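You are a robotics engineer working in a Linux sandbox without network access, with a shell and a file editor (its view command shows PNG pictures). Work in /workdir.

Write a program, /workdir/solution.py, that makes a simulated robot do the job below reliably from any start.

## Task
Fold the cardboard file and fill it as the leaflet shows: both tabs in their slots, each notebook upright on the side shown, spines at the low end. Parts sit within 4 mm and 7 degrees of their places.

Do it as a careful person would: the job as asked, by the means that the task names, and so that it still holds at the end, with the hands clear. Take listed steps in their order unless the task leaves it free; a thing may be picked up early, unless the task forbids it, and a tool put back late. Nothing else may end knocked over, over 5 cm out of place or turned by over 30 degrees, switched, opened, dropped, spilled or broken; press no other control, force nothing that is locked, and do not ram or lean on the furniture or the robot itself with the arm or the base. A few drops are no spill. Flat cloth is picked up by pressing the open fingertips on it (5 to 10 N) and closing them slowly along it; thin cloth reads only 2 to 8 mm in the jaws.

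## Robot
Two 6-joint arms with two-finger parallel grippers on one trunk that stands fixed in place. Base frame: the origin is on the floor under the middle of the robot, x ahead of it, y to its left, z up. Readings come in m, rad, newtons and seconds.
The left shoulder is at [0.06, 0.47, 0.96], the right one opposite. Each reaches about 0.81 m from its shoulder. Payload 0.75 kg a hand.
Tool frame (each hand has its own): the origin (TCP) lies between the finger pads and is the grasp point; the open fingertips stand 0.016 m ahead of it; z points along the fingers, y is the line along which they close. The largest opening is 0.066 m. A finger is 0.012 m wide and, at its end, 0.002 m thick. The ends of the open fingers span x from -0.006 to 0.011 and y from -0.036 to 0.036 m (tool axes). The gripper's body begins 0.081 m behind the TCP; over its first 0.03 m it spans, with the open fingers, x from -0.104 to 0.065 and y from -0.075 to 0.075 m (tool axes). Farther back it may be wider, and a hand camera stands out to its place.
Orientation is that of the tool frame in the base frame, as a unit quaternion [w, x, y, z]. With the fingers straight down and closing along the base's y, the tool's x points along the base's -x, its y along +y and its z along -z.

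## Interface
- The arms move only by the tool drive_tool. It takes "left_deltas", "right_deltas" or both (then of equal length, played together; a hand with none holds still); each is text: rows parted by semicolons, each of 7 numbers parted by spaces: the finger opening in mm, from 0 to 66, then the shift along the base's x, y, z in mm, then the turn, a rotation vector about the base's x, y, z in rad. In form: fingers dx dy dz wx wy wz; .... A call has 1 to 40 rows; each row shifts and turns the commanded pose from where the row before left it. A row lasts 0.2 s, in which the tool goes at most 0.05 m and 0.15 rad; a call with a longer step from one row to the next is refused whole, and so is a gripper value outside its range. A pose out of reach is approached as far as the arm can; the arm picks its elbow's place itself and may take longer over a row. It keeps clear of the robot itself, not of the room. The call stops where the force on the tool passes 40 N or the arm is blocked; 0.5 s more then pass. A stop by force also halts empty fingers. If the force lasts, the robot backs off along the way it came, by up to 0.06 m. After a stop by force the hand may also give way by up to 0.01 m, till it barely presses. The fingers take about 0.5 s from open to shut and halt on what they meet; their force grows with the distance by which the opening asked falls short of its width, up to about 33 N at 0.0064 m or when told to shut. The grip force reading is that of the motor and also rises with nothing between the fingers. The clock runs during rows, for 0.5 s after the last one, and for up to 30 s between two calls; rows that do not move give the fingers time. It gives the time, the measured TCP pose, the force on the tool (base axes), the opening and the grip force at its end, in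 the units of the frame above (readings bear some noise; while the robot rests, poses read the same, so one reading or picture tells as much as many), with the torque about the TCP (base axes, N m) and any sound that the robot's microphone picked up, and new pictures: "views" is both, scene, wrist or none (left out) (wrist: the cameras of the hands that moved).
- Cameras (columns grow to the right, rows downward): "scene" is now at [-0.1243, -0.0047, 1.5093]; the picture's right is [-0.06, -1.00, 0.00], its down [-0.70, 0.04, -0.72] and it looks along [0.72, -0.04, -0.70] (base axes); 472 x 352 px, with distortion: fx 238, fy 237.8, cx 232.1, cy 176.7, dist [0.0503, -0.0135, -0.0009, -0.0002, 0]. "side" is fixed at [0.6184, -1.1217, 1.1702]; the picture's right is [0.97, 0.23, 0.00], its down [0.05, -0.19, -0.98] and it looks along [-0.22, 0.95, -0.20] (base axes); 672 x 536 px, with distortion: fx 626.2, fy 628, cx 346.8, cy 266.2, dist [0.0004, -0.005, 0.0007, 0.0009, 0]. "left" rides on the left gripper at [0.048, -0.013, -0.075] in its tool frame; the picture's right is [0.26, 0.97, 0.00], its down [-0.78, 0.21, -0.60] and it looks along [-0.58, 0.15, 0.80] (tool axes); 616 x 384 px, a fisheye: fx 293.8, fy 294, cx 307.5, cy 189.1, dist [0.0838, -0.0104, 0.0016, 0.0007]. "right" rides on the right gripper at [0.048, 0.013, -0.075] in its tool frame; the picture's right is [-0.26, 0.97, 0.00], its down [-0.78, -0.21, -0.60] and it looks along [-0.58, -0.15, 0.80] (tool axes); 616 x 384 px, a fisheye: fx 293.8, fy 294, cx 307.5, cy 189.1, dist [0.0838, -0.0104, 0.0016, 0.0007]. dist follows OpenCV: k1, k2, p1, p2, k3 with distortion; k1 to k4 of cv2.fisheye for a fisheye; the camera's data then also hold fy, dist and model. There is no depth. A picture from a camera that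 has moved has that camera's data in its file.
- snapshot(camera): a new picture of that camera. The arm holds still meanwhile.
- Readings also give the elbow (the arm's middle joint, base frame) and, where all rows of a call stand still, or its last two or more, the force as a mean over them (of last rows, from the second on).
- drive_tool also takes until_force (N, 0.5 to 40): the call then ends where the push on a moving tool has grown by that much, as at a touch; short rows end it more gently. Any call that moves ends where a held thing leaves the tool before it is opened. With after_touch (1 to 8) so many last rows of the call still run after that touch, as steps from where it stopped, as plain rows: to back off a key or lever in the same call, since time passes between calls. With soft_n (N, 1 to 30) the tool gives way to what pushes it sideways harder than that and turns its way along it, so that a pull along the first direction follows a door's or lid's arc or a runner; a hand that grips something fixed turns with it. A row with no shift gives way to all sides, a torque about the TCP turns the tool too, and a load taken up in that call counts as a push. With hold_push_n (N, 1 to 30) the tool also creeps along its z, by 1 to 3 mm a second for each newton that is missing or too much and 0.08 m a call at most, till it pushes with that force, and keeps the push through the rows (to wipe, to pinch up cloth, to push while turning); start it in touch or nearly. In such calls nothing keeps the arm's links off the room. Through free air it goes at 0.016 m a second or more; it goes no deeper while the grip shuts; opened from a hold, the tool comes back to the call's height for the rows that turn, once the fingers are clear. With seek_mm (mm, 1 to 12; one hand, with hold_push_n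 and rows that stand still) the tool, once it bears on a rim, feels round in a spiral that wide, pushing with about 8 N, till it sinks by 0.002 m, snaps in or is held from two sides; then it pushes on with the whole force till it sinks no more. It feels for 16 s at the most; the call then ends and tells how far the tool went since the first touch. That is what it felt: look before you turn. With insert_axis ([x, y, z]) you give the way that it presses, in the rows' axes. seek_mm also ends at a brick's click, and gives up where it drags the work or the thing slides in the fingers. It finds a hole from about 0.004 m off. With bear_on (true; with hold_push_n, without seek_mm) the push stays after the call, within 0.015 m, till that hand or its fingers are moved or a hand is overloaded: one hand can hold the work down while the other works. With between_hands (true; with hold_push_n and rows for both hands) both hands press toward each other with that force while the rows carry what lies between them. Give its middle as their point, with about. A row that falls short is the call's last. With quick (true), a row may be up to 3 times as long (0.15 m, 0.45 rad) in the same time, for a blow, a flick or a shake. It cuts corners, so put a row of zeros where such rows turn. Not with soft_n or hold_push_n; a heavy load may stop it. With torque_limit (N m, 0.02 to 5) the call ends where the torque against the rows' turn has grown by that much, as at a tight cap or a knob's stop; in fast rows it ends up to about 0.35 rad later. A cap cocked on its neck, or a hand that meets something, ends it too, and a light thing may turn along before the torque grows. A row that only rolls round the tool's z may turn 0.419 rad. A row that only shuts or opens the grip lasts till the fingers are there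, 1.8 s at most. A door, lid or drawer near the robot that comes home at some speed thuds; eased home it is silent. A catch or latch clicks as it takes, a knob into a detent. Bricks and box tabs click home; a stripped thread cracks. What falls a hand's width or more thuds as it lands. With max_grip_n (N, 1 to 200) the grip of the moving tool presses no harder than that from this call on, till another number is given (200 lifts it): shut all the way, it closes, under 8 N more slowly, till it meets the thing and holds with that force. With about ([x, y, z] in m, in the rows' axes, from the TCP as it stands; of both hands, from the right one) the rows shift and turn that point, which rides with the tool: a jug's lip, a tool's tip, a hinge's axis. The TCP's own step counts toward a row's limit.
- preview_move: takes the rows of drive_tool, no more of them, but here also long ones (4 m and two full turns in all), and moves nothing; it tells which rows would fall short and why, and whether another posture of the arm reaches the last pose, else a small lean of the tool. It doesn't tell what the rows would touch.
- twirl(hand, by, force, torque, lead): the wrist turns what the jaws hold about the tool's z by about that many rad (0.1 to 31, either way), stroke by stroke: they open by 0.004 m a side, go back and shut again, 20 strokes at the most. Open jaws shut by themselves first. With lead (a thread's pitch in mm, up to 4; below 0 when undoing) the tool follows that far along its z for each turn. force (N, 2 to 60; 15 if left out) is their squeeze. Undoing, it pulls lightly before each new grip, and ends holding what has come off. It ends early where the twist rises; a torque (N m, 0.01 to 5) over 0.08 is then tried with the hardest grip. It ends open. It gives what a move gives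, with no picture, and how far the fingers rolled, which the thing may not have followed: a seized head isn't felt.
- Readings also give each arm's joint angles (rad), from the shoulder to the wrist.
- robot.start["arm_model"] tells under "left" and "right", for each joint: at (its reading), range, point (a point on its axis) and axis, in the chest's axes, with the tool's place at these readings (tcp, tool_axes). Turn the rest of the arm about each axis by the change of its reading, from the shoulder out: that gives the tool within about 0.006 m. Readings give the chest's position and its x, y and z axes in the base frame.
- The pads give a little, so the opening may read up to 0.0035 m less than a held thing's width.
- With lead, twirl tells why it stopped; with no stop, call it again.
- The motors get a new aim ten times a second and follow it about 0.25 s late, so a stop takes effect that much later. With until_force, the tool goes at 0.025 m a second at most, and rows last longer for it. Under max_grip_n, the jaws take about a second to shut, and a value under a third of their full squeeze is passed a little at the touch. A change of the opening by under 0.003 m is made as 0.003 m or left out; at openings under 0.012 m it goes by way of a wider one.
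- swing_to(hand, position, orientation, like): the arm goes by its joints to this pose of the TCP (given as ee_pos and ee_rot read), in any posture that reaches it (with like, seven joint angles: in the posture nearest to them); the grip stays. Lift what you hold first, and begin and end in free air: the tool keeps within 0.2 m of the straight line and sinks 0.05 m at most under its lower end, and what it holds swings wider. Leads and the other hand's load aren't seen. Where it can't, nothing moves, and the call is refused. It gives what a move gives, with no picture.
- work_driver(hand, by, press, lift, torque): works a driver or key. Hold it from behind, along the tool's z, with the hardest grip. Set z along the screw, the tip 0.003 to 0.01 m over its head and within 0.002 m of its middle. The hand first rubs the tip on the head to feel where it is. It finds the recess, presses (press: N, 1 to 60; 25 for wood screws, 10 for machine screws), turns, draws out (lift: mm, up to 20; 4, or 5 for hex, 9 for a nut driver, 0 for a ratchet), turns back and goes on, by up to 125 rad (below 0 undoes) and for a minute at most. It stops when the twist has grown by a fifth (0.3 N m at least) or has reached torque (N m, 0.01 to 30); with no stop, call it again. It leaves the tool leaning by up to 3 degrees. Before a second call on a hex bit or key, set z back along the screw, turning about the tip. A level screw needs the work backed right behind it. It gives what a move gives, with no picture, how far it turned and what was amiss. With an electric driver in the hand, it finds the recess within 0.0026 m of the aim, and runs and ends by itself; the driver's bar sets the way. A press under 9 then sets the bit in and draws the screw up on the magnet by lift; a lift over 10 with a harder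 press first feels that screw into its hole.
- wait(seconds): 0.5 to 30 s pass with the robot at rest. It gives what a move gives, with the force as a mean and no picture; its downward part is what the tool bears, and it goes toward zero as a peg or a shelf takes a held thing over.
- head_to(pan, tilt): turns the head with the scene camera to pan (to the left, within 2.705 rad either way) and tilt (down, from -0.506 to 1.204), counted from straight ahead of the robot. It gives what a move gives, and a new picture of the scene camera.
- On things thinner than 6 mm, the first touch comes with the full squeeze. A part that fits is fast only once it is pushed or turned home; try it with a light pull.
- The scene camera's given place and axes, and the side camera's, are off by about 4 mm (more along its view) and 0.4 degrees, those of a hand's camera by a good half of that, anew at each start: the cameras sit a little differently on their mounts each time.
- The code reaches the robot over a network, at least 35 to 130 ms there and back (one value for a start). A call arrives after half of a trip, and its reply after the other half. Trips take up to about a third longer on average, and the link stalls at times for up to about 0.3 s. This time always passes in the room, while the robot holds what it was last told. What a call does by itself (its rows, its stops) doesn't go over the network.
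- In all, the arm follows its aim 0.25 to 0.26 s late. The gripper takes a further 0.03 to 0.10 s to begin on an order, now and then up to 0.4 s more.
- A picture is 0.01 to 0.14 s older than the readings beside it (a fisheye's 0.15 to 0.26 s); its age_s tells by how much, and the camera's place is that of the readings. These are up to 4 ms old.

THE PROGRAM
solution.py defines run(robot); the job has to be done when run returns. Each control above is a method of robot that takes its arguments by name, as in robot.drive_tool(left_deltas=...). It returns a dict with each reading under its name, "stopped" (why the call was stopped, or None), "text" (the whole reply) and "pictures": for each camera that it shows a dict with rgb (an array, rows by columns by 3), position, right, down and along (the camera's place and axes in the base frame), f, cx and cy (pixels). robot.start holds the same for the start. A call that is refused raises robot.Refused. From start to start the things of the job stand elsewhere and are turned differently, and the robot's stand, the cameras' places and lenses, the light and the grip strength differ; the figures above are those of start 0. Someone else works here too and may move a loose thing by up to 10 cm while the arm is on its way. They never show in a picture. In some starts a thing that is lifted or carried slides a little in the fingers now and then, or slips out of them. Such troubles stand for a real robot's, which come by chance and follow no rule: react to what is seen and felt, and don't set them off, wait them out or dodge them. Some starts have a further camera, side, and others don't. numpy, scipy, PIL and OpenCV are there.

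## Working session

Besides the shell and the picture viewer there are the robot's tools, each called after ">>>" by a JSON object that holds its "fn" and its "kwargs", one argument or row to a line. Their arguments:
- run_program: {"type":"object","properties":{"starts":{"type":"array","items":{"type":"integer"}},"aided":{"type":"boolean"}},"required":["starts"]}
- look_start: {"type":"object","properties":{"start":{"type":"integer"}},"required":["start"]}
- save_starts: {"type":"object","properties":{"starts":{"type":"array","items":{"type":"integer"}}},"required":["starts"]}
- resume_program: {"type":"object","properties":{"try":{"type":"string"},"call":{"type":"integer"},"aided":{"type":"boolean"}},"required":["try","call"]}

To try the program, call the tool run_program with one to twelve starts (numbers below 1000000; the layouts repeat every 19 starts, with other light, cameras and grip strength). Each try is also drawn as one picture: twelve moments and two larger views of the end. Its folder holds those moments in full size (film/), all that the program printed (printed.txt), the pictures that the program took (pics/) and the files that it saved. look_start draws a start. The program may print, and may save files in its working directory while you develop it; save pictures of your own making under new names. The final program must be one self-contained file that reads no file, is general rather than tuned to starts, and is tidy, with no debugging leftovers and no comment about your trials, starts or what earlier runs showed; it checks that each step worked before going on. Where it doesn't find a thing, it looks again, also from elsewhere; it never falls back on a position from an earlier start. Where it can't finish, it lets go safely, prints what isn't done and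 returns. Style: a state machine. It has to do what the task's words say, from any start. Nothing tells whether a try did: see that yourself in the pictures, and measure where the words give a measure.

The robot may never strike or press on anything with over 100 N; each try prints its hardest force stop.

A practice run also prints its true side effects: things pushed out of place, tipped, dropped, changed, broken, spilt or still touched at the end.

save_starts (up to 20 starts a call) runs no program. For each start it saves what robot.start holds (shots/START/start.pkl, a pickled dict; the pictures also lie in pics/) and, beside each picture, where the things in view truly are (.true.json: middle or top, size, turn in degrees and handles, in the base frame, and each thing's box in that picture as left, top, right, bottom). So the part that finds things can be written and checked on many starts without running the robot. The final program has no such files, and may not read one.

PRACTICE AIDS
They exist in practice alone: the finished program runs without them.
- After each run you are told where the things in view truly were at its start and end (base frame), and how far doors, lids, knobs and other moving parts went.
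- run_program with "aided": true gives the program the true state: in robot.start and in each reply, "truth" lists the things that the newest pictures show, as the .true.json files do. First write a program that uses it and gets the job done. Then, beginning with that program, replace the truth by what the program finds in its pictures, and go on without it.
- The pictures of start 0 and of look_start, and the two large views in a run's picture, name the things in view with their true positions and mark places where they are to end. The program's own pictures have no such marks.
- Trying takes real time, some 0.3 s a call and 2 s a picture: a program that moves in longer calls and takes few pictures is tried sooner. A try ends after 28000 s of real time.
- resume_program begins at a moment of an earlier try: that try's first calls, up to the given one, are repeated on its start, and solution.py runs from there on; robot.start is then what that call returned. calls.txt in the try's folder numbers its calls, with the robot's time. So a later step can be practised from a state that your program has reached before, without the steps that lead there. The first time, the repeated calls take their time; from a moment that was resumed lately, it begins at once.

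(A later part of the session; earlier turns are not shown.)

>>> {"fn": "run_program", "kwargs": {
  "starts": [17,13,6,2],
  "aided": true
}}

```text
start 17: the program ran to its end; ended at 1012 s after 583 calls; force stops 0; side effects: none; picture: runs/075_start17/film.png
truly, at the start (base frame, m): cardboard file middle [0.476, 0.315, 0.741], turned -85.0 degrees; orange notebook middle [0.462, -0.075, 0.842], turned -27.0 degrees; green notebook middle [0.429, -0.139, 0.855], turned -27.0 degrees; cardboard file first side tall ear middle [0.395, 0.2, 0.741], turned to 0.0 degrees (shut 90.0, open 0.0); cardboard file first side middle [0.395, 0.297, 0.741], turned to -0.0 degrees (shut 90.0, open 0.0); blue plug middle [0.532, -0.529, 0.746], turned 0.0 degrees; cardboard file tall outer wall middle [0.489, 0.158, 0.741], turned to 0.0 degrees (shut 90.0, open 0.0); cardboard file first side low ear middle [0.408, 0.417, 0.741], turned to 0.0 degrees (shut 90.0, open 0.0); cardboard file tall wall top middle [0.495, 0.094, 0.741], turned to -0.0 degrees (shut 90.0, open 0.0); green plug middle [0.63, -0.527, 0.746], turned 0.0 degrees; cardboard file second side middle [0.558, 0.311, 0.741], turned to -0.0 degrees (shut 90.0, open 0.0); cardboard file low outer wall middle [0.465, 0.441, 0.741], turned to 0.0 degrees (shut 90.0, open 0.0); cardboard file second side tall ear middle [0.574, 0.216, 0.741], turned to 0.0 degrees (shut 90.0, open 0.0); cardboard file low wall top middle [0.462, 0.474, 0.741], turned to -0.0 degrees (shut 90.0, open 0.0); cardboard file second side low ear middle [0.525, 0.427, 0.741], turned to 0.0 degrees (shut 90.0, open 0.0); cardboard file tall inner wall middle [0.5, 0.032, 0.741], turned to -0.0 degrees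 (shut 90.0, open 0.0)
truly, at the end (base frame, m): cardboard file middle [0.447, 0.184, 0.742], turned 129.0 degrees; orange notebook middle [0.462, -0.075, 0.842], turned -27.0 degrees; green notebook middle [0.429, -0.139, 0.855], turned -27.0 degrees; cardboard file tall wall top middle [0.387, 0.257, 0.862], turned to 95.1 degrees (shut 90.0, open 0.0); cardboard file first side tall ear middle [0.409, 0.274, 0.801], turned to 89.0 degrees (shut 90.0, open 0.0); cardboard file tall outer wall middle [0.385, 0.259, 0.802], turned to 89.8 degrees (shut 90.0, open 0.0); cardboard file tall inner wall middle [0.389, 0.254, 0.803], turned to 84.6 degrees (shut 90.0, open 0.0); blue plug middle [0.532, -0.529, 0.746], turned 0.0 degrees; cardboard file second side tall ear middle [0.373, 0.245, 0.8], turned to 89.0 degrees (shut 90.0, open 0.0); cardboard file first side middle [0.47, 0.218, 0.791], turned to 80.2 degrees (shut 90.0, open 0.0); green plug middle [0.63, -0.527, 0.746], turned 0.0 degrees; cardboard file second side middle [0.415, 0.173, 0.792], turned to 89.6 degrees (shut 90.0, open 0.0); green plug middle [0.682, -0.535, 0.746], turned 0.0 degrees
truly, parts that move: cardboard file first side tall ear turns from 90 (shut) to 0 (open) degrees: 0 at the start, 0 to 109.9 on the way, 89 at the end; cardboard file first side turns from 90 (shut) to 0 (open) degrees: -0 at the start, -0 to 95.4 on the way, 80.2 at the end; cardboard file tall outer wall turns from 90 (shut) to 0 (open) degrees: 0 at the start, -1.8 to 89.8 on the way, 89.8 at the end; cardboard file first side low ear turns from 90 (shut) to 0 (open) degrees: 0 at the start, 0 to 136 on the way, 88.9 at the end; cardboard file tall wall top turns from 90 (shut) to 0 (open) degrees: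 -0 at the start, -0.1 to 157.3 on the way, 95.1 at the end; cardboard file second side turns from 90 (shut) to 0 (open) degrees: -0 at the start, -0 to 95.6 on the way, 89.6 at the end; cardboard file low outer wall turns from 90 (shut) to 0 (open) degrees: 0 at the start, -2.1 to 103.1 on the way, 89.5 at the end; cardboard file second side tall ear turns from 90 (shut) to 0 (open) degrees: 0 at the start, 0 to 104.7 on the way, 89 at the end

start 13: the program ran to its end; ended at 1312 s after 774 calls; force stops 0; side effects: none; picture: runs/075_start13/film.png
truly, at the start (base frame, m): cardboard file middle [0.403, 0.194, 0.741], turned -73.0 degrees; orange notebook middle [0.687, -0.124, 0.842], turned 24.0 degrees; green notebook middle [0.716, -0.19, 0.855], turned 24.0 degrees; cardboard file first side middle [0.328, 0.159, 0.741], turned to -0.0 degrees (shut 90.0, open 0.0); cardboard file first side tall ear middle [0.348, 0.065, 0.741], turned to 0.0 degrees (shut 90.0, open 0.0); cardboard file tall outer wall middle [0.449, 0.043, 0.741], turned to 0.0 degrees (shut 90.0, open 0.0); cardboard file first side low ear middle [0.316, 0.279, 0.741], turned to 0.0 degrees (shut 90.0, open 0.0); cardboard file second side middle [0.484, 0.206, 0.741], turned to -0.0 degrees (shut 90.0, open 0.0); cardboard file second side tall ear middle [0.52, 0.117, 0.741], turned to 0.0 degrees (shut 90.0, open 0.0); cardboard file low outer wall middle [0.366, 0.315, 0.741], turned to 0.0 degrees (shut 90.0, open 0.0); cardboard file tall inner wall middle [0.485, -0.078, 0.741], turned to -0.0 degrees (shut 90.0, open 0.0); cardboard file tall wall top middle [0.467, -0.019, 0.741], turned to -0.0 degrees (shut 90.0, open 0.0); cardboard file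 second side low ear middle [0.428, 0.313, 0.741], turned to 0.0 degrees (shut 90.0, open 0.0); cardboard file low wall top middle [0.357, 0.346, 0.741], turned to -0.0 degrees (shut 90.0, open 0.0); cardboard file low inner wall middle [0.348, 0.376, 0.741], turned to -0.0 degrees (shut 90.0, open 0.0); notebook rack middle [0.701, -0.157, 0.775], turned -66.0 degrees
truly, at the end (base frame, m): cardboard file middle [0.366, 0.234, 0.741], turned 159.0 degrees; orange notebook middle [0.687, -0.124, 0.842], turned 24.0 degrees; green notebook middle [0.716, -0.19, 0.855], turned 24.0 degrees; cardboard file tall wall top middle [0.278, 0.269, 0.862], turned to 90.6 degrees (shut 90.0, open 0.0); cardboard file first side middle [0.37, 0.276, 0.791], turned to 80.4 degrees (shut 90.0, open 0.0); cardboard file first side tall ear middle [0.288, 0.295, 0.801], turned to 89.0 degrees (shut 90.0, open 0.0); cardboard file tall inner wall middle [0.282, 0.267, 0.803], turned to 89.0 degrees (shut 90.0, open 0.0); file leaflet middle [0.689, 0.343, 0.873], turned -49.0 degrees; cardboard file tall outer wall middle [0.275, 0.27, 0.802], turned to 89.8 degrees (shut 90.0, open 0.0); blue cloth middle [0.459, 0.672, 0.761], its own corners [[0.413, 0.766, 0.741], [0.438, 0.656, 0.741], [0.512, 0.544, 0.741], [0.497, 0.773, 0.744]], 24% lying open; cardboard file low wall top middle [0.454, 0.2, 0.8], turned to 84.5 degrees (shut 90.0, open 0.0); cardboard file second side tall ear middle [0.272, 0.252, 0.8], turned to 89.0 degrees (shut 90.0, open 0.0); cardboard file first side low ear middle [0.462, 0.221, 0.77], turned to 88.9 degrees (shut 90.0, open 0.0); cardboard file second side middle [0.344, 0.209, 0.792], turned to 90.2 degrees (shut 90.0, open 0.0); cardboard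 file low inner wall middle [0.45, 0.201, 0.772], turned to 94.8 degrees (shut 90.0, open 0.0); cardboard file low outer wall middle [0.457, 0.199, 0.771], turned to 89.5 degrees (shut 90.0, open 0.0)
truly, parts that move: cardboard file first side turns from 90 (shut) to 0 (open) degrees: -0 at the start, -0 to 95.5 on the way, 80.4 at the end; cardboard file first side tall ear turns from 90 (shut) to 0 (open) degrees: 0 at the start, 0 to 108 on the way, 89 at the end; cardboard file tall outer wall turns from 90 (shut) to 0 (open) degrees: 0 at the start, -1.9 to 89.8 on the way, 89.8 at the end; cardboard file first side low ear turns from 90 (shut) to 0 (open) degrees: 0 at the start, 0 to 135.3 on the way, 88.9 at the end; cardboard file second side turns from 90 (shut) to 0 (open) degrees: -0 at the start, -0 to 95 on the way, 90.2 at the end; cardboard file second side tall ear turns from 90 (shut) to 0 (open) degrees: 0 at the start, 0 to 108.3 on the way, 89 at the end; cardboard file low outer wall turns from 90 (shut) to 0 (open) degrees: 0 at the start, -0.6 to 105.5 on the way, 89.5 at the end; cardboard file tall inner wall turns from 90 (shut) to 0 (open) degrees: -0 at the start, -0.1 to 98.6 on the way, 89 at the end

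start 6: the program ran to its end; ended at 1221 s after 715 calls; force stops 0; side effects: none; picture: runs/075_start6/film.png
truly, at the start (base frame, m): cardboard file middle [0.438, 0.364, 0.741], turned -109.0 degrees; orange notebook middle [0.391, -0.088, 0.842], turned -34.0 degrees; green notebook middle [0.35, -0.148, 0.855], turned -34.0 degrees; notebook rack middle [0.37, -0.118, 0.775], turned -124.0 degrees; cardboard file tall inner wall middle [0.344, 0.096, 0.741], turned to -0.0 degrees (shut 90.0, open 0.0); cardboard file first side middle [0.357, 0.38, 0.741], turned to -0.0 degrees (shut 90.0, open 0.0); cardboard file second side middle [0.511, 0.327, 0.741], turned to -0.0 degrees (shut 90.0, open 0.0); cardboard file first side low ear middle [0.418, 0.485, 0.741], turned to 0.0 degrees (shut 90.0, open 0.0); cardboard file tall wall top middle [0.365, 0.155, 0.741], turned to -0.0 degrees (shut 90.0, open 0.0); cardboard file low outer wall middle [0.479, 0.484, 0.741], turned to 0.0 degrees (shut 90.0, open 0.0); cardboard file second side low ear middle [0.528, 0.447, 0.741], turned to 0.0 degrees (shut 90.0, open 0.0); cardboard file first side tall ear middle [0.317, 0.292, 0.741], turned to 0.0 degrees (shut 90.0, open 0.0); cardboard file low wall top middle [0.49, 0.515, 0.741], turned to -0.0 degrees (shut 90.0, open 0.0); cardboard file second side tall ear middle [0.487, 0.233, 0.741], turned to 0.0 degrees (shut 90.0, open 0.0); cardboard file tall outer wall middle [0.386, 0.215, 0.741], turned to 0.0 degrees (shut 90.0, open 0.0); cardboard file low inner wall middle [0.5, 0.544, 0.741], turned to -0.0 degrees (shut 90.0, open 0.0)
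truly, at the end (base frame, m): cardboard file middle [0.401, 0.176, 0.741], turned 40.0 degrees; orange notebook middle [0.391, -0.088, 0.842], turned -34.0 degrees; green notebook middle [0.35, -0.148, 0.855], turned -34.0 degrees; cardboard file tall wall top middle [0.473, 0.236, 0.862], turned to 90.3 degrees (shut 90.0, open 0.0); cardboard file second side tall ear middle [0.462, 0.25, 0.8], turned to 89.0 degrees (shut 90.0, open 0.0); cardboard file tall outer wall middle [0.476, 0.238, 0.802], turned to 89.8 degrees (shut 90.0, open 0.0); blue plug middle [0.532, -0.529, 0.746], turned 0.0 degrees; cardboard file tall inner wall middle [0.47, 0.234, 0.803], turned to 89.3 degrees (shut 90.0, open 0.0); cardboard file first side tall ear middle [0.491, 0.214, 0.801], turned to 89.0 degrees (shut 90.0, open 0.0); cardboard file second side middle [0.39, 0.207, 0.792], turned to 90.3 degrees (shut 90.0, open 0.0); green plug middle [0.63, -0.527, 0.746], turned 0.0 degrees
truly, parts that move: cardboard file tall inner wall turns from 90 (shut) to 0 (open) degrees: -0 at the start, -0.1 to 103.6 on the way, 89.3 at the end; cardboard file first side turns from 90 (shut) to 0 (open) degrees: -0 at the start, -0 to 94.9 on the way, 80 at the end; cardboard file second side turns from 90 (shut) to 0 (open) degrees: -0 at the start, -0 to 95.8 on the way, 90.3 at the end; cardboard file first side low ear turns from 90 (shut) to 0 (open) degrees: 0 at the start, 0 to 136.2 on the way, 88.9 at the end; cardboard file tall wall top turns from 90 (shut) to 0 (open) degrees: -0 at the start, -0.1 to 157.5 on the way, 90.3 at the end; cardboard file low outer wall turns from 90 (shut) to 0 (open) degrees: 0 at the start, -0.2 to 102.3 on the way, 89.5 at the end; cardboard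 file second side low ear turns from 90 (shut) to 0 (open) degrees: 0 at the start, 0 to 117.7 on the way, 89 at the end; cardboard file first side tall ear turns from 90 (shut) to 0 (open) degrees: 0 at the start, 0 to 111.2 on the way, 89 at the end

start 2: the program ran to its end; ended at 1178 s after 639 calls; force stops 0; side effects: none; picture: runs/075_start2/film.png
truly, at the start (base frame, m): cardboard file middle [0.435, 0.309, 0.741], turned -102.0 degrees; orange notebook middle [0.467, -0.107, 0.842], turned 20.0 degrees; green notebook middle [0.492, -0.174, 0.855], turned 20.0 degrees; blue plug middle [0.482, -0.579, 0.746], turned 0.0 degrees; cardboard file first side tall ear middle [0.325, 0.223, 0.741], turned to 0.0 degrees (shut 90.0, open 0.0); cardboard file first side middle [0.353, 0.315, 0.741], turned to -0.0 degrees (shut 90.0, open 0.0); cardboard file tall outer wall middle [0.402, 0.155, 0.741], turned to 0.0 degrees (shut 90.0, open 0.0); cardboard file tall wall top middle [0.389, 0.092, 0.741], turned to -0.0 degrees (shut 90.0, open 0.0); green plug middle [0.58, -0.577, 0.746], turned 0.0 degrees; cardboard file second side tall ear middle [0.501, 0.186, 0.741], turned to 0.0 degrees (shut 90.0, open 0.0); cardboard file second side middle [0.512, 0.281, 0.741], turned to -0.0 degrees (shut 90.0, open 0.0); cardboard file first side low ear middle [0.4, 0.426, 0.741], turned to 0.0 degrees (shut 90.0, open 0.0); cardboard file tall inner wall middle [0.376, 0.031, 0.741], turned to -0.0 degrees (shut 90.0, open 0.0); cardboard file low outer wall middle [0.461, 0.433, 0.741], turned to 0.0 degrees (shut 90.0, open 0.0); green plug middle [0.632, -0.585, 0.746], turned 0.0 degrees; cardboard file second side low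 ear middle [0.514, 0.402, 0.741], turned to 0.0 degrees (shut 90.0, open 0.0)
truly, at the end (base frame, m): cardboard file middle [0.426, 0.171, 0.742], turned 139.0 degrees; orange notebook middle [0.467, -0.107, 0.842], turned 20.0 degrees; green notebook middle [0.492, -0.174, 0.855], turned 20.0 degrees; cardboard file tall wall top middle [0.355, 0.232, 0.862], turned to 94.8 degrees (shut 90.0, open 0.0); blue plug middle [0.482, -0.579, 0.746], turned 0.0 degrees; cardboard file first side tall ear middle [0.375, 0.256, 0.801], turned to 89.0 degrees (shut 90.0, open 0.0); cardboard file tall outer wall middle [0.352, 0.235, 0.802], turned to 89.7 degrees (shut 90.0, open 0.0); cardboard file tall inner wall middle [0.357, 0.23, 0.803], turned to 85.3 degrees (shut 90.0, open 0.0); green plug middle [0.58, -0.577, 0.746], turned 0.0 degrees; cardboard file second side tall ear middle [0.342, 0.217, 0.8], turned to 89.0 degrees (shut 90.0, open 0.0); cardboard file first side middle [0.445, 0.211, 0.79], turned to 76.6 degrees (shut 90.0, open 0.0); green plug middle [0.632, -0.585, 0.746], turned 0.0 degrees
truly, parts that move: cardboard file first side tall ear turns from 90 (shut) to 0 (open) degrees: 0 at the start, 0 to 110.3 on the way, 89 at the end; cardboard file first side turns from 90 (shut) to 0 (open) degrees: -0 at the start, -0 to 95.3 on the way, 76.6 at the end; cardboard file tall outer wall turns from 90 (shut) to 0 (open) degrees: 0 at the start, -1.3 to 89.8 on the way, 89.7 at the end; cardboard file tall wall top turns from 90 (shut) to 0 (open) degrees: -0 at the start, -0.1 to 156.5 on the way, 94.8 at the end; cardboard file second side tall ear turns from 90 (shut) to 0 (open) degrees: 0 at the start, 0 to 110.2 on the way, 89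 at the end; cardboard file second side turns from 90 (shut) to 0 (open) degrees: -0 at the start, -0 to 95.4 on the way, 88 at the end; cardboard file first side low ear turns from 90 (shut) to 0 (open) degrees: 0 at the start, 0 to 136.1 on the way, 88.9 at the end; cardboard file tall inner wall turns from 90 (shut) to 0 (open) degrees: -0 at the start, -0.1 to 102.6 on the way, 85.3 at the end
```

```bash
cd /workdir; for s in 17 13 6 2; do echo "=== $s"; grep -v '^ ' runs/075_start$s/printed.txt | tail -n 30 | cut -c1-220; done
```

```text
=== 17
=== 13
=== 6
=== 2
```

```bash
cd /workdir; cat src/60_moves.py
```

```text
# ------------------------------------------------------------ folding moves
# A move is a script of fingertip poses in the file's frame: z along the fingers, y as they close.


class Script(list):
    """Actions of an arm that move one panel of the file, with all that hangs on it."""

    def __init__(self, state, panel):
        super().__init__()
        self.state, self.panel = state, panel
        self.carried = (HERE,)  # the frames that the whole file passes through
        self.aloft = None       # poses of the hand, and where parts of the file then stand high
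        self.approach = None    # how many actions bring the hand to the card
        self.holds = []         # grips for the other hand, of which one must hold the file meanwhile

    def go(self, *poses, opening=None, step=20, angle=0.1):
        self.append(('move', poses, dict(opening=opening, step=step, angle=angle)))
        return self

    def engage(self):
        self.approach = self.approach or len(self)
        return self

    def do(self, action, *args):
        self.engage().append((action, args, {}))
        return self

    def path(self, actions=None):
        poses = [p for action, args, _ in self[:actions] if action == 'move' for p in args]
        return np.array(poses[:1] + fill_in(poses[0], poses[1:], 45, 0.25))

    def card_gaps(self, path, panels):
        """How near the gripper's body comes to some panels, for both ways round."""
        balls = carry(shift(z=TABLE) @ np.array([path, path @ FLIP]), BODY[:, :3])
        gaps = card_distance(np.r_[0, 0, 0, self.state[3:]], balls) - BODY[:, 3:]
        return gaps[..., panels].min((1, 2, 3), initial=np.inf)

    def margins(self, arm, spots):
        """How easily an arm plays this with the file at some spots: by flip, wrist posture and spot."""
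        path, approach = self.path(), self.path(self.approach)
        still = [self.panel not in ('floor', *lineage(name)) for name in PANELS]
        gaps = np.minimum(self.card_gaps(approach, slice(None)), self.card_gaps(path, still))
        files = on_table(spots)[:, None]
        margins = np.minimum(arm.reach.margins(files @ path, arm.room), 0.13 + 0.015 * gaps[:, None, None])
        if self.aloft:
            fair = margins.max((0, 1)) > 0
            gaps = arm.reach.link_gaps(files[fair] @ self.aloft[0], carry(files[fair], self.aloft[1])).min(1)
            margins[..., fair] = np.minimum(margins[..., fair], 0.008 * (gaps - 70))
        return margins

    def hold_margins(self, arm, spots):
        """How easily the other arm takes each hold, clear of this one: by hold and spot."""
        files, path, out = on_table(spots)[:, None], self.path(), []
        mine = body_balls(path)
        for hold in self.holds:
            tip = hold.path()[-1:]
            margin, others = hold.margins(arm.partner, spots).max((0, 1)), body_balls(tip)
            fair = files[margin > 0]
            links = np.minimum(arm.reach.link_gaps(fair @ path[::2], carry(fair, others[:, :3])).min(1),
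                               arm.partner.reach.link_gaps(fair @ tip, carry(fair, mine[::3, :3]))[:, 0])
            margin[margin > 0] = np.minimum(margin[margin > 0], 0.008 * (links - 90))
            out.append(np.minimum(margin, 0.01 * ball_gaps(mine, others).min()))
        return np.array(out)


def hand(tip, along, closing):
    z = unit(along)
    y = unit(closing - z * (z @ closing))
    return pose(np.array([np.cross(y, z), y, z]).T, tip)


def back(tip, distance):
    return tip @ shift(z=-distance)


def up(tip, distance):
    return shift(z=distance) @ tip


def face_hold(point, heading):
    """The fingers lie on both faces of the flat card and point along a heading."""
    return hand((*point, CARD / 2), (*cs(heading), 0), Z)


def at_angle(state, name, hold):
    """Where a hold on a panel is, as a function of that panel's crease."""
    return lambda angle: panel_frame(name, altered(state, {name: angle})) @ hold


def sweep(where, start, end, n=5):
    return [where(angle) for angle in np.linspace(start, end, n)]


def hook_ear(state, s, press=20, grip=12):
    """One fingertip holds the side down while the other lifts the low ear by its edge."""
    crease = np.array([-EAR_X, 58 * s, 0])
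    anchor, ear = crease + (30, 0, CARD), EAR_TIP - EAR_X

    def jaws(angle, gap=0):
        edge = crease + (ear + gap) * np.array([-cs(angle)[0], 0, cs(angle)[1]])
        closing = unit(edge - anchor)
        return hand((anchor + edge) / 2, closing * closing[2] - Z, closing)

    script = Script(state, ('ear', s, LOW)).go(up(jaws(0), 70), opening=64).go(up(jaws(0, 6), 12)).go(jaws(0, 6), step=4)
    script.do('press', press).do('grip', 0, grip).go(*sweep(jaws, 0, 65)[1:], angle=0.05)
    return script.do('pause', 1).do('loosen').go(up(jaws(65), 70))


def scoop(state, name, edge, heading, slope, depth, nip):
    """Slide one finger under a panel's edge and shut on it while raising it to the hand's slope."""
    rest = state[SLOT[name]]
    slope = max(slope, rest)
    tip = at_angle(state, name, face_hold(edge, heading))(slope)
    along, normal = tip[:3, 2], tip[:3, 1]
    inward = unit(np.cross(panel_frame(name, state)[:3, :3] @ PANELS[name].axis, Z))
    inward *= np.sign(inward @ along)

    def rim(angle):
        return at_angle(state, name, shift(*edge))(angle)[:3, 3]

    def under(angle, opening):
        return pose(tip[:3, :3], rim(angle) + deep * along + opening / 2 * normal)

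    deep = np.clip((rim(rest)[2] - 1.5 - 2 * normal[2]) / -along[2], 2, depth)
    angles = np.linspace(rest, slope, 5)
    wedge = deep * np.tan(np.radians(slope - angles)) + CARD
    wide = np.clip(wedge[0] + 13, 24, 64)
    before = shift(*-(18 + deep * (along @ inward)) * inward) @ under(rest, wide)
    closing = np.linspace(wide, wedge[0], 4)[1:]
    script = Script(state, name).go(up(before, 60), opening=wide).go(before).go(under(rest, wide), step=8)
    script.go(*[under(rest, w) for w in closing], opening=closing, step=50).do('grip', 0, nip)
    script.go(*map(under, angles[1:], wedge[1:]), step=50).do('grip', 0, FULL)
    return script, face_hold(edge + deep * cs(heading), heading), slope


def let_go(script, tip, opening, distance):
    return script.do('grip', opening).go(back(tip, distance), up(back(tip, distance), 35))


def fold_ear(state, s, e, slope, skew):
    name, edge = ('ear', s, e), np.array([e * EAR_TIP, s * (105 if e == TALL else 62)])
    heading = 180 + skew * s if e == TALL else -skew * s
    script, hold, slope = scoop(state, name, edge, heading, slope, 20, 12)
    at = at_angle(state, name, hold)
    most, rest = (112, 62) if e == TALL else (136, 79)
    script.go(*sweep(at, slope, most, 8)).do('pause', 0.5).go(*sweep(at, most, rest))
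    return let_go(script, at(rest), 20, 45)


def start_side(state, s, skew, roll):
    """Roll a flat side up by its low ear, so that a finger fits under it afterwards."""
    side, ear = ('side', s), ('ear', s, LOW)
    hold = face_hold((-101, 56 * s), -skew * s)

    def at(ear_angle, side_angle):
        return panel_frame(ear, altered(state, {ear: ear_angle, side: side_angle})) @ hold

    rest = at(state[SLOT[ear]], state[SLOT[side]])
    script = Script(state, side).go(back(rest, 70), opening=36).go(back(rest, 30)).go(rest, step=8).do('grip', 0, FULL)
    script.go(at(62, state[SLOT[side]] + 3), at(50, 12), at(38, 25), at(38, roll), angle=0.07)
    script.do('pause', 0.5).go(at(38, 0.6 * roll), at(55, 0.38 * roll), at(76, 0.35 * roll))
    return let_go(script, at(76, 0.35 * roll), 30, 50)


def fold_side(state, s, x, skew, slope):
    name = 'side', s
    script, hold, slope = scoop(state, name, np.array([x, s * side_top(x)]), (skew - 90) * s, slope, 36, 22)
    at = at_angle(state, name, hold)
    script.go(*sweep(at, slope, 102, 6)).do('pause', 0.5).go(*sweep(at, 102, 54))
    return let_go(script, at(54), 24, 60)


def take_side(state, s, x, skew, panel='floor', depth=25):
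    """Grip a raised side by its faces."""
    at = at_angle(state, ('side', s), face_hold((x, s * (side_top(x) - depth)), (skew - 90) * s))
    rest = at(state[SLOT['side', s]])
    return Script(state, panel).go(back(rest, depth + 47), opening=36).go(rest, step=12).do('grip', 0, FULL), at, rest


def fold_outer_wall(state, e, s, x, skew, slide):
    """Stand the file on its end: the table folds the strip that lies on it."""
    script, _, rest = take_side(state, s, x, skew * e)
    t = np.linspace(0, 1, 7)
    lift, angle = (15, 96) if e == TALL else (9, 103)
    way = np.outer(t, -e * slide * X) + np.outer(np.minimum(2 * t, (2 + t) / 3), lift * Z)
    script.carried = pose(origin=way) @ hinge((e * WALL_X[e][0], 0, 0), e * Y, angle * t)
    tipped = script.carried @ rest
    strip = [along_strip(-e, strip_angles(state, -e), d) for d in np.linspace(-40, WALL_X[-e][3] - WALL_X[-e][2], 4)]
    script.aloft = tipped, carry(script.carried, [(-e * x, 0, z) for x, z in strip])
    script.go(*tipped).do('pause', 1).go(*tipped[::-1])
    return script.do('grip', 36).go(back(rest, 72))


def strip_angles(state, e):
    return state[[SLOT[part, e] for part in ('outer', 'top', 'inner')]]


def along_strip(e, angles, distance):
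    """How far out and how high a point of the inner wall is."""
    x = WALL_X[e]
    lengths = (x[1] - x[0], x[2] - x[1], distance)
    return np.array([x[0], CARD / 2]) + cs(np.cumsum(angles)) @ lengths


def over_end(e, point, pitch, across=True):
    """A hand in the middle plane; at a pitch of 90 it points down, at less it points inward."""
    along = np.array([-e * cs(pitch)[0], 0, -cs(pitch)[1]])
    return hand((e * point[0], 0, point[1]), along, Y if across else np.cross(Y, along))


def holds_for(state, e):
    """How the other hand may keep the file from sliding while one end is worked on."""
    places = ((10, 30), (10, 0), (25, 55), (0, -25)) if e == TALL else ((55, 15), (45, 40), (65, -10), (66, -35))
    return [take_side(state, s, x, skew * e)[0] for s in (FIRST, SECOND) for x, skew in places]


def curl_wall(state, e, pitch, skew):
    """Push the strip up with shut fingers, over and down into the file, so that it bends at its top."""
    outer, bent = state[SLOT['outer', e]], strip_angles(state, e)[1:].sum()
    spot, beyond, stands = (80, 70, (76, 75, 72, 65, 55)) if e == TALL else (36, 50, (100, 97, 90, 80, 68))
    first = np.clip(outer + bent - 10, 25, pitch)
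    under = over_end(e, (0, 0), first)
    under = pose(rotation(np.radians(skew) * unit(np.cross(under[:3, 2], Y)) * e)) @ under
    over = pose(rotation(np.radians(0.35 * skew) * X * e)) @ over_end(e, (0, 0), pitch)

    def at(outer, bend, gap=0):
        x, z = along_strip(e, (outer, 0.93 * bend, 0.07 * bend), spot) + (5.5 + gap) * cs(outer + bend - 90)
        return shift(e * x, 0, z) @ blend(under, over, np.interp(outer + bend, (first + 10, 190), (0, 1)))

    start = at(outer, bent, 10)
    shapes = [(stand, bend) for stand, bend in zip(stands, (20, 55, 100, 130, 161)) if bend > bent + 15]
    script = Script(state, ('outer', e)).go(back(start, beyond), opening=0).go(start, step=12).engage()
    for a, b in zip([(outer, bent), *shapes], shapes):
        script.go(*[at(*shape) for shape in np.linspace(a, b, 3)[1:]], step=9)
    script.holds = holds_for(state, e)
    return script.do('pause', 0.5).go(up(at(*shapes[-1], 10), 2 * spot + 15), step=12)


def latch_wall(state, e, pitch, stand=66, free=True):
    """Put the open fingers over the curled strip and close them step by step, so that the tab finds its slot.

    The tall wall has to lean while they begin to close: the tab then digs in and bends the second crease.
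    """
    rest = strip_angles(state, e)
    wide, gap, stand, height, drag = (64, 14, stand, 34, 0) if e == TALL else (42, 7, 92, 4, 15)

    def apex(outer):
        return along_strip(e, (outer, 0, 0), WALL_X[e][1] - WALL_X[e][2])

    def over(point, pitch, deep, gap):
        return over_end(e, point + (CARD / 2 + gap - wide / 2) * cs(pitch - 90) - deep * cs(pitch), pitch, False)

    def upright(outer_finger, opening, rise=0):
        return over_end(e, (outer_finger - opening / 2, height + rise), 90, False)

    touch = (wide - 6) * np.tan(np.radians(rest.sum() - 90 - pitch))
    deep = max(touch + 8, 0.4 * (wide - 6))
    script = Script(state, ('outer', e)).go(over(apex(rest[0]), pitch, min(touch, 0) - 45, gap), opening=wide)
    script.go(over(apex(rest[0]), pitch, touch - 8, gap), step=12).engage()
    script.go(*[over(apex(rest[0] + t * (stand - rest[0])) - (drag * t, 0), pitch + t * (90 - pitch),
                     deep + t * (0.68 * (wide - 6) - deep), gap * max(0, 1 - 3 * t)) for t in np.linspace(0, 1, 7)], step=8)
    shut = WALL_X[e][0] + CARD / 2 - 4 / 3 * drag
    leaning = max(shut, apex(stand)[0] + CARD / 2 - 2 * drag)
    script.go(upright(leaning, wide), step=6)
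    if e == TALL:
        script.holds = holds_for(state, e)
        if free: script.do('go_on_alone')
    for opening in (57, 52, 47, 42, 37, 33, 29, 26, 22, 19, 16, 13, 10):
        if opening < wide - 5:
            script.go(upright(np.interp(opening, (10, 116 - stand), (shut, leaning)), opening), opening=opening, step=50)
    return script.do('grip', 0, FULL).do('grip', 40).go(upright(shut + 14, 40, 4), upright(shut + 14, 40, height + 84))


def lift_side(state, s, x, skew, angle):
    script, at, _ = take_side(state, s, x, skew, ('side', s), min(42, 0.42 * (side_top(x) - SIDE_Y)))
    return script.do('press', 9).go(*sweep(at, state[SLOT['side', s]], angle), step=8), at


def stand_side(state, s, x, skew):
    """Bring a side upright, so that its ears slide into the doubled end walls."""
    script, at = lift_side(state, s, x, skew, 98)
    return script.do('pause', 0.5).go(at(90)).do('press', 0).do('grip', 24).go(back(at(90), 85))


def curled_over(state, e):
    return strip_angles(state, e)[1:].sum() > 66


def latched(state, e):
    outer, top, inner = strip_angles(state, e)
    return outer > 74 and outer + top + inner > 250


def ways_to_slide(state, carried):
    """Scripts that slide the file through some frames: by a flat strip's edges, by a side or by the low wall."""
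    goal, scripts = carried[-1], []

    def add(script, tip, opening, retreat):
        script.carried = carried
        script.go(*carried @ up(tip, 3), goal @ tip, step=18, angle=0.08).do('grip', opening).go(back(goal @ tip, retreat))
        scripts.append(script)

    for pitch in (90, 110, 70):
        for e, x in ((LOW, 188), (TALL, 245), (TALL, 315)):
            if abs(strip_angles(state, e)).max() < 6:
                tip = over_end(e, (x, 0.5), pitch)
                script = Script(state, 'floor').go(up(tip, 60), opening=WIDE).go(up(tip, 12)).go(tip, step=4)
                add(script.do('press', 4).do('grip', 0, 22).do('press', 0), tip, WIDE, 60)
    for s in (FIRST, SECOND):
        for x, skew in ((30, 0), (40, 35), (20, -35)) if state[SLOT['side', s]] > 33 else ():
            script, _, tip = take_side(state, s, x, skew)
            add(script, tip, 30, 72)
    if latched(state, LOW):
        tip = hand((3.4 - WALL_X[LOW][0] - 40 * cs(state[SLOT['outer', LOW]])[0], 0, 30), -Z, X)
        add(Script(state, 'floor').go(up(tip, 100), opening=40).go(tip, step=12).do('grip', 0, FULL), tip, 40, 100)
    return scripts


Fold = namedtuple('Fold', 'name done moves result')


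def above(name, angle):
    return lambda state: state[SLOT[name]] > angle


def moves(make, *choices):
    return lambda state: [make(state, *choice) for choice in choices]


def plan_folds():
    """The folds in their order: how to tell that one is done, the ways to do it, and what it leaves."""
    folds = []
    for s, word in ((FIRST, 'first'), (SECOND, 'second')):
        side, low, tall = ('side', s), ('ear', s, LOW), ('ear', s, TALL)
        folds += [
            Fold(f'lift the {word} low ear', above(low, 19), moves(hook_ear, (s,)), {low: 28}),
            Fold(f'crease the {word} low ear', above(low, 52),
                 moves(fold_ear, *[(s, LOW, *way) for way in ((48, 0), (52, 15), (52, -15))]), {low: 75}),
            Fold(f'lift the {word} side', above(side, 11),
                 moves(start_side, *[(s, skew, roll) for roll in (58, 46) for skew in (25, 10, 40)]), {side: 22}),
            Fold(f'crease the {word} tall ear', above(tall, 45),
                 moves(fold_ear, *[(s, TALL, slope, skew) for slope in (45, 55) for skew in (20, 0, -20, 40)]),
                 {tall: 58})]
    for s, word in ((FIRST, 'first'), (SECOND, 'second')):
        ways = [(s, x, skew, slope) for slope in (55, 65) for x, skew in ((45, 20), (70, 0), (45, 40), (70, -20))]
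        folds.append(Fold(f'fold the {word} side', above(('side', s), 35), moves(fold_side, *ways), {('side', s): 50}))
    for e, word, holds in ((TALL, 'tall', ((40, 45), (20, 35), (66, 55), (40, 55))), (LOW, 'low', ((0, 20), (-20, 10), (40, 30)))):
        ways = [(e, s, *hold, slide) for slide in (0, 110, 220) for hold in holds for s in (FIRST, SECOND)]
        folds.append(Fold(f'raise the {word} wall', above(('outer', e), 28), moves(fold_outer_wall, *ways),
                          {('outer', e): 45}))
    for e, word in ((LOW, 'low'), (TALL, 'tall')):
        outer, top, inner = ('outer', e), ('top', e), ('inner', e)
        folds += [
            Fold(f'curl the {word} wall', partial(curled_over, e=e),
                 moves(curl_wall, *[(e, pitch, skew) for skew in (0, 35, -35, 65, -65) for pitch in (98, 72)]), {outer: 49, top: 82}),
            Fold(f'latch the {word} wall', partial(latched, e=e), moves(latch_wall, (e, 55), (e, 62), (e, 55, 72), (e, 55, 66, False), (e, 55, 59), (e, 55, 72, False)),
                 {outer: 85, top: 86, inner: 94})]
    for s, word in ((FIRST, 'first'), (SECOND, 'second')):
        ways = [(s, x, skew) for x in (30, 60) for skew in (0, 25, -25, 45, -45)]
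        folds.append(Fold(f'stand the {word} side', above(('side', s), 85), moves(stand_side, *ways), {('side', s): 90}))
    return folds


FOLDS = plan_folds()
```

```bash
cd /workdir; cat dev/o; dev/o . "curl tall" | cut -c1-200 | head -150
```

```text
#!/bin/bash
# dev/o [run] [first pattern]: the log from the first line that matches on
n=$(ls -d /workdir/runs/* | tail -1 | xargs basename | cut -d_ -f1); [ -n "$1" ] && [ "$1" != . ] && n=$1
for d in /workdir/runs/${n}_*; do basename $d; awk -v p="${2:-.}" '$0~p{f=1} f||/STOP|TILT|SHORT|RECOVER|MOVED|REFUSED|!!/' $d/out.txt | sed -E 's/ +/ /g; s/first/1/; s/second/2/; s/ wall//' | cut -c1-170; grep -h "Trouble\|Not done" $d/printed.txt | sort | uniq -c | cut -c1-150; done
075_start13
 429 curl tall:2(0.44) @445,58,119 F 44/84/57 S 45/84/57 L 84/84/95 T 45/84/2 
 84/84/95 T 53/125/5 dx 1 tilt 1 tip [128 0 85] w 66 
 84/84/95 T 70/135/6 dx 1 tilt 1 tip [104 -2 77] w 66 
 84/84/95 T 68/155/7 dx 0 tilt 1 tip [104 -1 32] w 63 
 84/84/95 T 65/156/14 dx -6 tilt 0 tip [110 -1 32] w 52 
 84/84/95 T 66/138/36 dx -6 tilt 1 tip [110 -2 37] w 42 slip
 84/84/95 T 75/113/61 dx 1 tilt 0 tip [106 1 34] w 34 slip
 84/84/95 T 83/92/82 dx 6 tilt 0 tip [101 -1 34] w 22 
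 84/84/95 T 84/88/87 dx 1 tilt 0 tip [94 -1 35] w 18 
 84/84/95 T 84/88/87 dx 1 tilt 0 tip [94 -1 35] w 18 
 490 latch tall:2(0.27) @472,18,119 F 44/84/57 S 45/84/57 L 84/84/95 T 45/98/51 
 84/84/95 T 48/103/53 dx 1 tilt 1 tip [122 0 48] w 63 
 84/84/95 T 57/104/53 dx 1 tilt 0 tip [129 -1 66] w 63 
 84/84/95 T 55/116/57 dx 0 tilt 1 tip [129 -1 34] w 63 
 83/84/95 T 60/115/61 dx 2 tilt 0 tip [127 -1 35] w 52 
 83/84/95 T 65/108/69 dx -1 tilt 0 tip [119 -1 34] w 42 
 83/84/95 T 72/101/76 dx -0 tilt 0 tip [112 -1 35] w 33 
 83/84/95 T 80/88/89 dx 3 tilt 0 tip [103 -2 35] w 21 
 83/84/95 T 82/84/96 dx -7 tilt 0 tip [93 -1 35] w 9 click slip
 83/84/95 T 87/83/97 dx -5 tilt 2 tip [93 -2 35] w 9 
 551 latch tall:4(0.22) @498,-24,119 F 43/83/57 S 43/83/57 L 83/84/95 T 46/98/57 
 83/84/95 T 49/99/58 dx 1 tilt 0 tip [112 -1 42] w 66 
 83/84/95 T 64/99/58 dx 1 tilt 0 tip [116 -1 72] w 66 
 83/84/95 T 63/108/61 dx 1 tilt 0 tip [116 0 34] w 63 
 82/84/95 T 58/111/67 dx -5 tilt 0 tip [123 -1 31] w 52 
 82/84/95 T 65/103/75 dx -4 tilt 0 tip [117 -2 34] w 40 
 82/84/95 T 70/97/82 dx -6 tilt 0 tip [109 -1 36] w 32 
 82/84/95 T 77/87/92 dx -5 tilt 0 tip [101 -1 40] w 20 slip slip
 82/84/95 T 84/91/89 dx -7 tilt 1 tip [92 -1 43] w 10 slip click slip
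 82/84/95 T 85/91/89 dx -7 tilt 2 tip [92 -1 43] w 9 
 610 latch tall:0(0.16) @506,-31,119 F 41/82/79 S 41/82/79 L 82/84/95 T 78/91/89 
 629 slide r [360 240 160] @361,242,160 F 41/82/78 S 41/82/78 L 82/84/95 T 78/91/89 
 647 stand 1 side:0(0.40) @362,241,160 F 90/89/89 S 41/89/89 L 90/84/95 T 90/91/89 
 665 stand 2 side:0(0.40) @364,241,159 F 80/89/89 S 90/89/89 L 90/84/95 T 90/91/89 
 683 stand 1 side:1(0.66) @364,238,159 F 90/89/89 S 80/89/89 L 90/84/95 T 90/91/89 
 701 stand 2 side:1(0.58) @365,239,159 F 80/89/89 S 90/89/89 L 90/84/95 T 90/91/89 
 719 stand 1 side:5(0.55) @364,237,159 F 90/89/89 S 80/89/89 L 90/84/95 T 90/91/89 
 737 stand 2 side:5(0.55) @365,236,159 F 80/89/89 S 90/89/89 L 90/84/95 T 90/91/89 
 755 stand 1 side:6(0.71) @363,234,159 F 90/89/89 S 80/89/89 L 90/84/95 T 90/91/89 
 773 stand 2 side:6(0.62) @366,234,159 F 80/89/89 S 90/89/89 L 90/84/95 T 90/91/89 
END (look) sim 1312 real 1684
075_start17
 393 curl tall:2(0.39) @448,181,130 F 46/84/58 S 43/84/56 L 84/83/96 T 45/84/2 
 84/83/96 T 52/126/5 dx -1 tilt 0 tip [132 0 82] w 66 
 84/83/96 T 63/141/6 dx -2 tilt 0 tip [116 -1 72] w 66 
 84/83/96 T 61/157/10 dx -3 tilt 0 tip [116 0 34] w 62 
 84/83/96 T 60/156/18 dx -2 tilt 0 tip [123 -2 33] w 52 
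 84/83/96 T 68/137/36 dx 0 tilt 0 tip [116 -1 35] w 42 
 84/83/96 T 74/115/59 dx 3 tilt 0 tip [110 0 35] w 34 
 84/83/96 T 82/95/79 dx 6 tilt 0 tip [102 -1 36] w 20 
 84/83/96 T 84/78/100 dx -4 tilt 0 tip [92 1 36] w 12 slip
 84/83/96 T 88/77/103 dx -6 tilt 2 tip [92 1 36] w 9 
 453 latch tall:0(0.28) @455,177,130 F 46/84/82 S 43/84/82 L 84/83/96 T 81/89/90 
 472 stand 1 side:2(0.29) @454,178,130 F 90/89/89 S 43/89/89 L 90/83/96 T 90/90/90 click
 490 stand 2 side:0(0.40) @456,178,129 F 80/89/89 S 90/89/89 L 90/83/96 T 90/90/90 
 508 stand 1 side:0(0.40) @455,178,129 F 90/89/89 S 80/89/89 L 90/83/96 T 90/90/90 
 526 stand 2 side:5(0.54) @457,180,129 F 80/89/89 S 90/89/89 L 90/83/96 T 90/90/90 
 544 stand 1 side:5(0.54) @456,180,128 F 90/89/89 S 80/89/89 L 90/83/96 T 90/90/90 
 563 stand 2 side:6(0.42) @456,182,128 F 80/89/89 S 90/89/89 L 90/83/96 T 90/90/90 
 582 stand 1 side:7(0.32) @447,184,129 F 80/89/89 S 90/89/89 L 90/83/96 T 90/95/85 
END (look) sim 1012 real 1234
075_start2
 445 curl tall:2(0.30) @426,177,130 F 45/84/59 S 44/84/58 L 84/83/96 T 45/83/2 
 84/83/96 T 51/128/5 dx 1 tilt 0 tip [136 0 80] w 66 
 84/83/96 T 57/146/7 dx 1 tilt 1 tip [129 -1 66] w 66 
 84/83/96 T 56/156/14 dx 0 tilt 0 tip [129 -1 34] w 62 
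 84/83/96 T 58/152/22 dx -3 tilt 0 tip [127 -1 35] w 51 
 84/83/96 T 67/131/43 dx 0 tilt 0 tip [119 -1 37] w 41 slip
 84/83/96 T 75/115/59 dx 8 tilt 0 tip [114 1 35] w 33 
 84/83/96 T 84/91/83 dx 11 tilt 0 tip [104 1 35] w 20 
 84/83/96 T 84/78/100 dx -2 tilt 0 tip [94 -1 35] w 13 slip
 84/83/96 T 88/78/103 dx -4 tilt 2 tip [93 0 35] w 9 
 508 latch tall:4(0.25) @434,174,130 F 45/84/81 S 44/84/81 L 84/83/96 T 81/88/91 
 527 stand 1 side:2(0.27) @433,174,130 F 90/89/89 S 44/89/89 L 90/84/96 T 90/90/89 click
 547 stand 2 side:0(0.40) @435,177,130 F 80/89/89 S 90/89/89 L 90/84/96 T 90/90/89 
 566 stand 1 side:0(0.40) @435,178,130 F 90/89/89 S 80/89/89 L 90/84/96 T 90/90/89 
 584 stand 2 side:5(0.54) @438,179,131 F 80/89/89 S 90/89/89 L 90/84/96 T 90/90/89 
 602 stand 1 side:5(0.54) @436,180,131 F 90/89/89 S 80/89/89 L 90/84/96 T 90/90/89 
 620 stand 2 side:6(0.42) @438,181,131 F 80/89/89 S 90/89/89 L 90/84/96 T 90/90/89 
 638 stand 1 side:7(0.29) @426,171,139 F 77/89/89 S 88/89/89 L 89/84/96 T 90/95/85 
END (look) sim 1178 real 1446
075_start6
 428 curl tall:2(0.32) @446,178,121 F 43/83/59 S 43/83/58 L 83/82/97 T 44/83/2 
 83/82/97 T 54/126/5 dx 0 tilt 1 tip [132 -1 83] w 66 
 83/82/97 T 64/139/6 dx -0 tilt 1 tip [115 -2 74] w 66 
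 83/82/97 T 62/158/9 dx -0 tilt 0 tip [116 0 33] w 63 
 83/82/97 T 62/156/18 dx 0 tilt 0 tip [122 -1 33] w 50 
 83/82/97 T 69/140/33 dx 1 tilt 0 tip [115 -2 36] w 40 slip
 83/82/97 T 76/122/51 dx 4 tilt 0 tip [108 2 35] w 34 slip slip
 83/82/97 T 84/93/80 dx 6 tilt 1 tip [99 1 36] w 21 slip
 83/82/97 T 87/75/102 dx 2 tilt 0 tip [96 -1 35] w 13 
 83/82/97 T 86/75/104 dx 0 tilt 0 tip [96 -2 35] w 12 
 492 latch tall:3(0.31) @446,180,120 F 43/83/59 S 43/83/58 L 83/82/97 T 46/82/61 
 83/82/97 T 51/95/61 dx 0 tilt 1 tip [117 1 61] w 66 
 83/82/97 T 68/95/60 dx -1 tilt 1 tip [105 -1 77] w 66 
 83/82/97 T 68/103/63 dx -2 tilt 1 tip [105 0 34] w 63 
 83/82/97 T 67/106/66 dx -2 tilt 1 tip [112 0 32] w 52 
 83/82/97 T 68/103/73 dx -2 tilt 0 tip [115 0 32] w 42 
 83/82/97 T 73/93/86 dx -3 tilt 0 tip [108 -1 34] w 33 
 83/82/97 T 79/84/94 dx -3 tilt 0 tip [100 0 35] w 20 
 83/82/97 T 85/77/102 dx -3 tilt 0 tip [94 -1 35] w 11 
 83/82/97 T 86/77/103 dx -3 tilt 0 tip [94 -1 35] w 9 
 552 latch tall:5(0.30) @450,178,119 F 43/83/80 S 43/83/80 L 83/82/97 T 80/91/89 click
 571 stand 1 side:7(0.34) @394,149,124 F 49/85/84 S 43/85/84 L 85/82/97 T 84/90/89 
 590 stand 1 side:0(0.40) @389,149,123 F 90/89/89 S 43/89/89 L 90/83/97 T 90/90/89 
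 604 slide l [420 60 20] @421,61,20 F 89/89/89 S 43/89/89 L 90/83/97 T 90/90/89 
 624 stand 2 side:0(0.40) @421,60,20 F 80/89/89 S 90/89/89 L 90/83/97 T 90/90/89 
 639 slide l [400 180 40] @400,176,40 F 78/89/89 S 90/89/89 L 90/83/97 T 90/90/89 
 658 stand 1 side:1(0.54) @399,177,40 F 90/89/89 S 80/89/89 L 90/83/97 T 90/90/89 
 677 stand 2 side:1(0.66) @400,176,40 F 80/89/89 S 90/89/89 L 90/83/97 T 90/90/89 
 695 stand 1 side:5(0.38) @399,175,40 F 90/89/89 S 81/89/89 L 90/83/97 T 90/90/89 
 714 stand 2 side:5(0.63) @401,176,40 F 80/89/89 S 90/89/89 L 90/83/97 T 90/90/89 
END (look) sim 1220 real 1531
```

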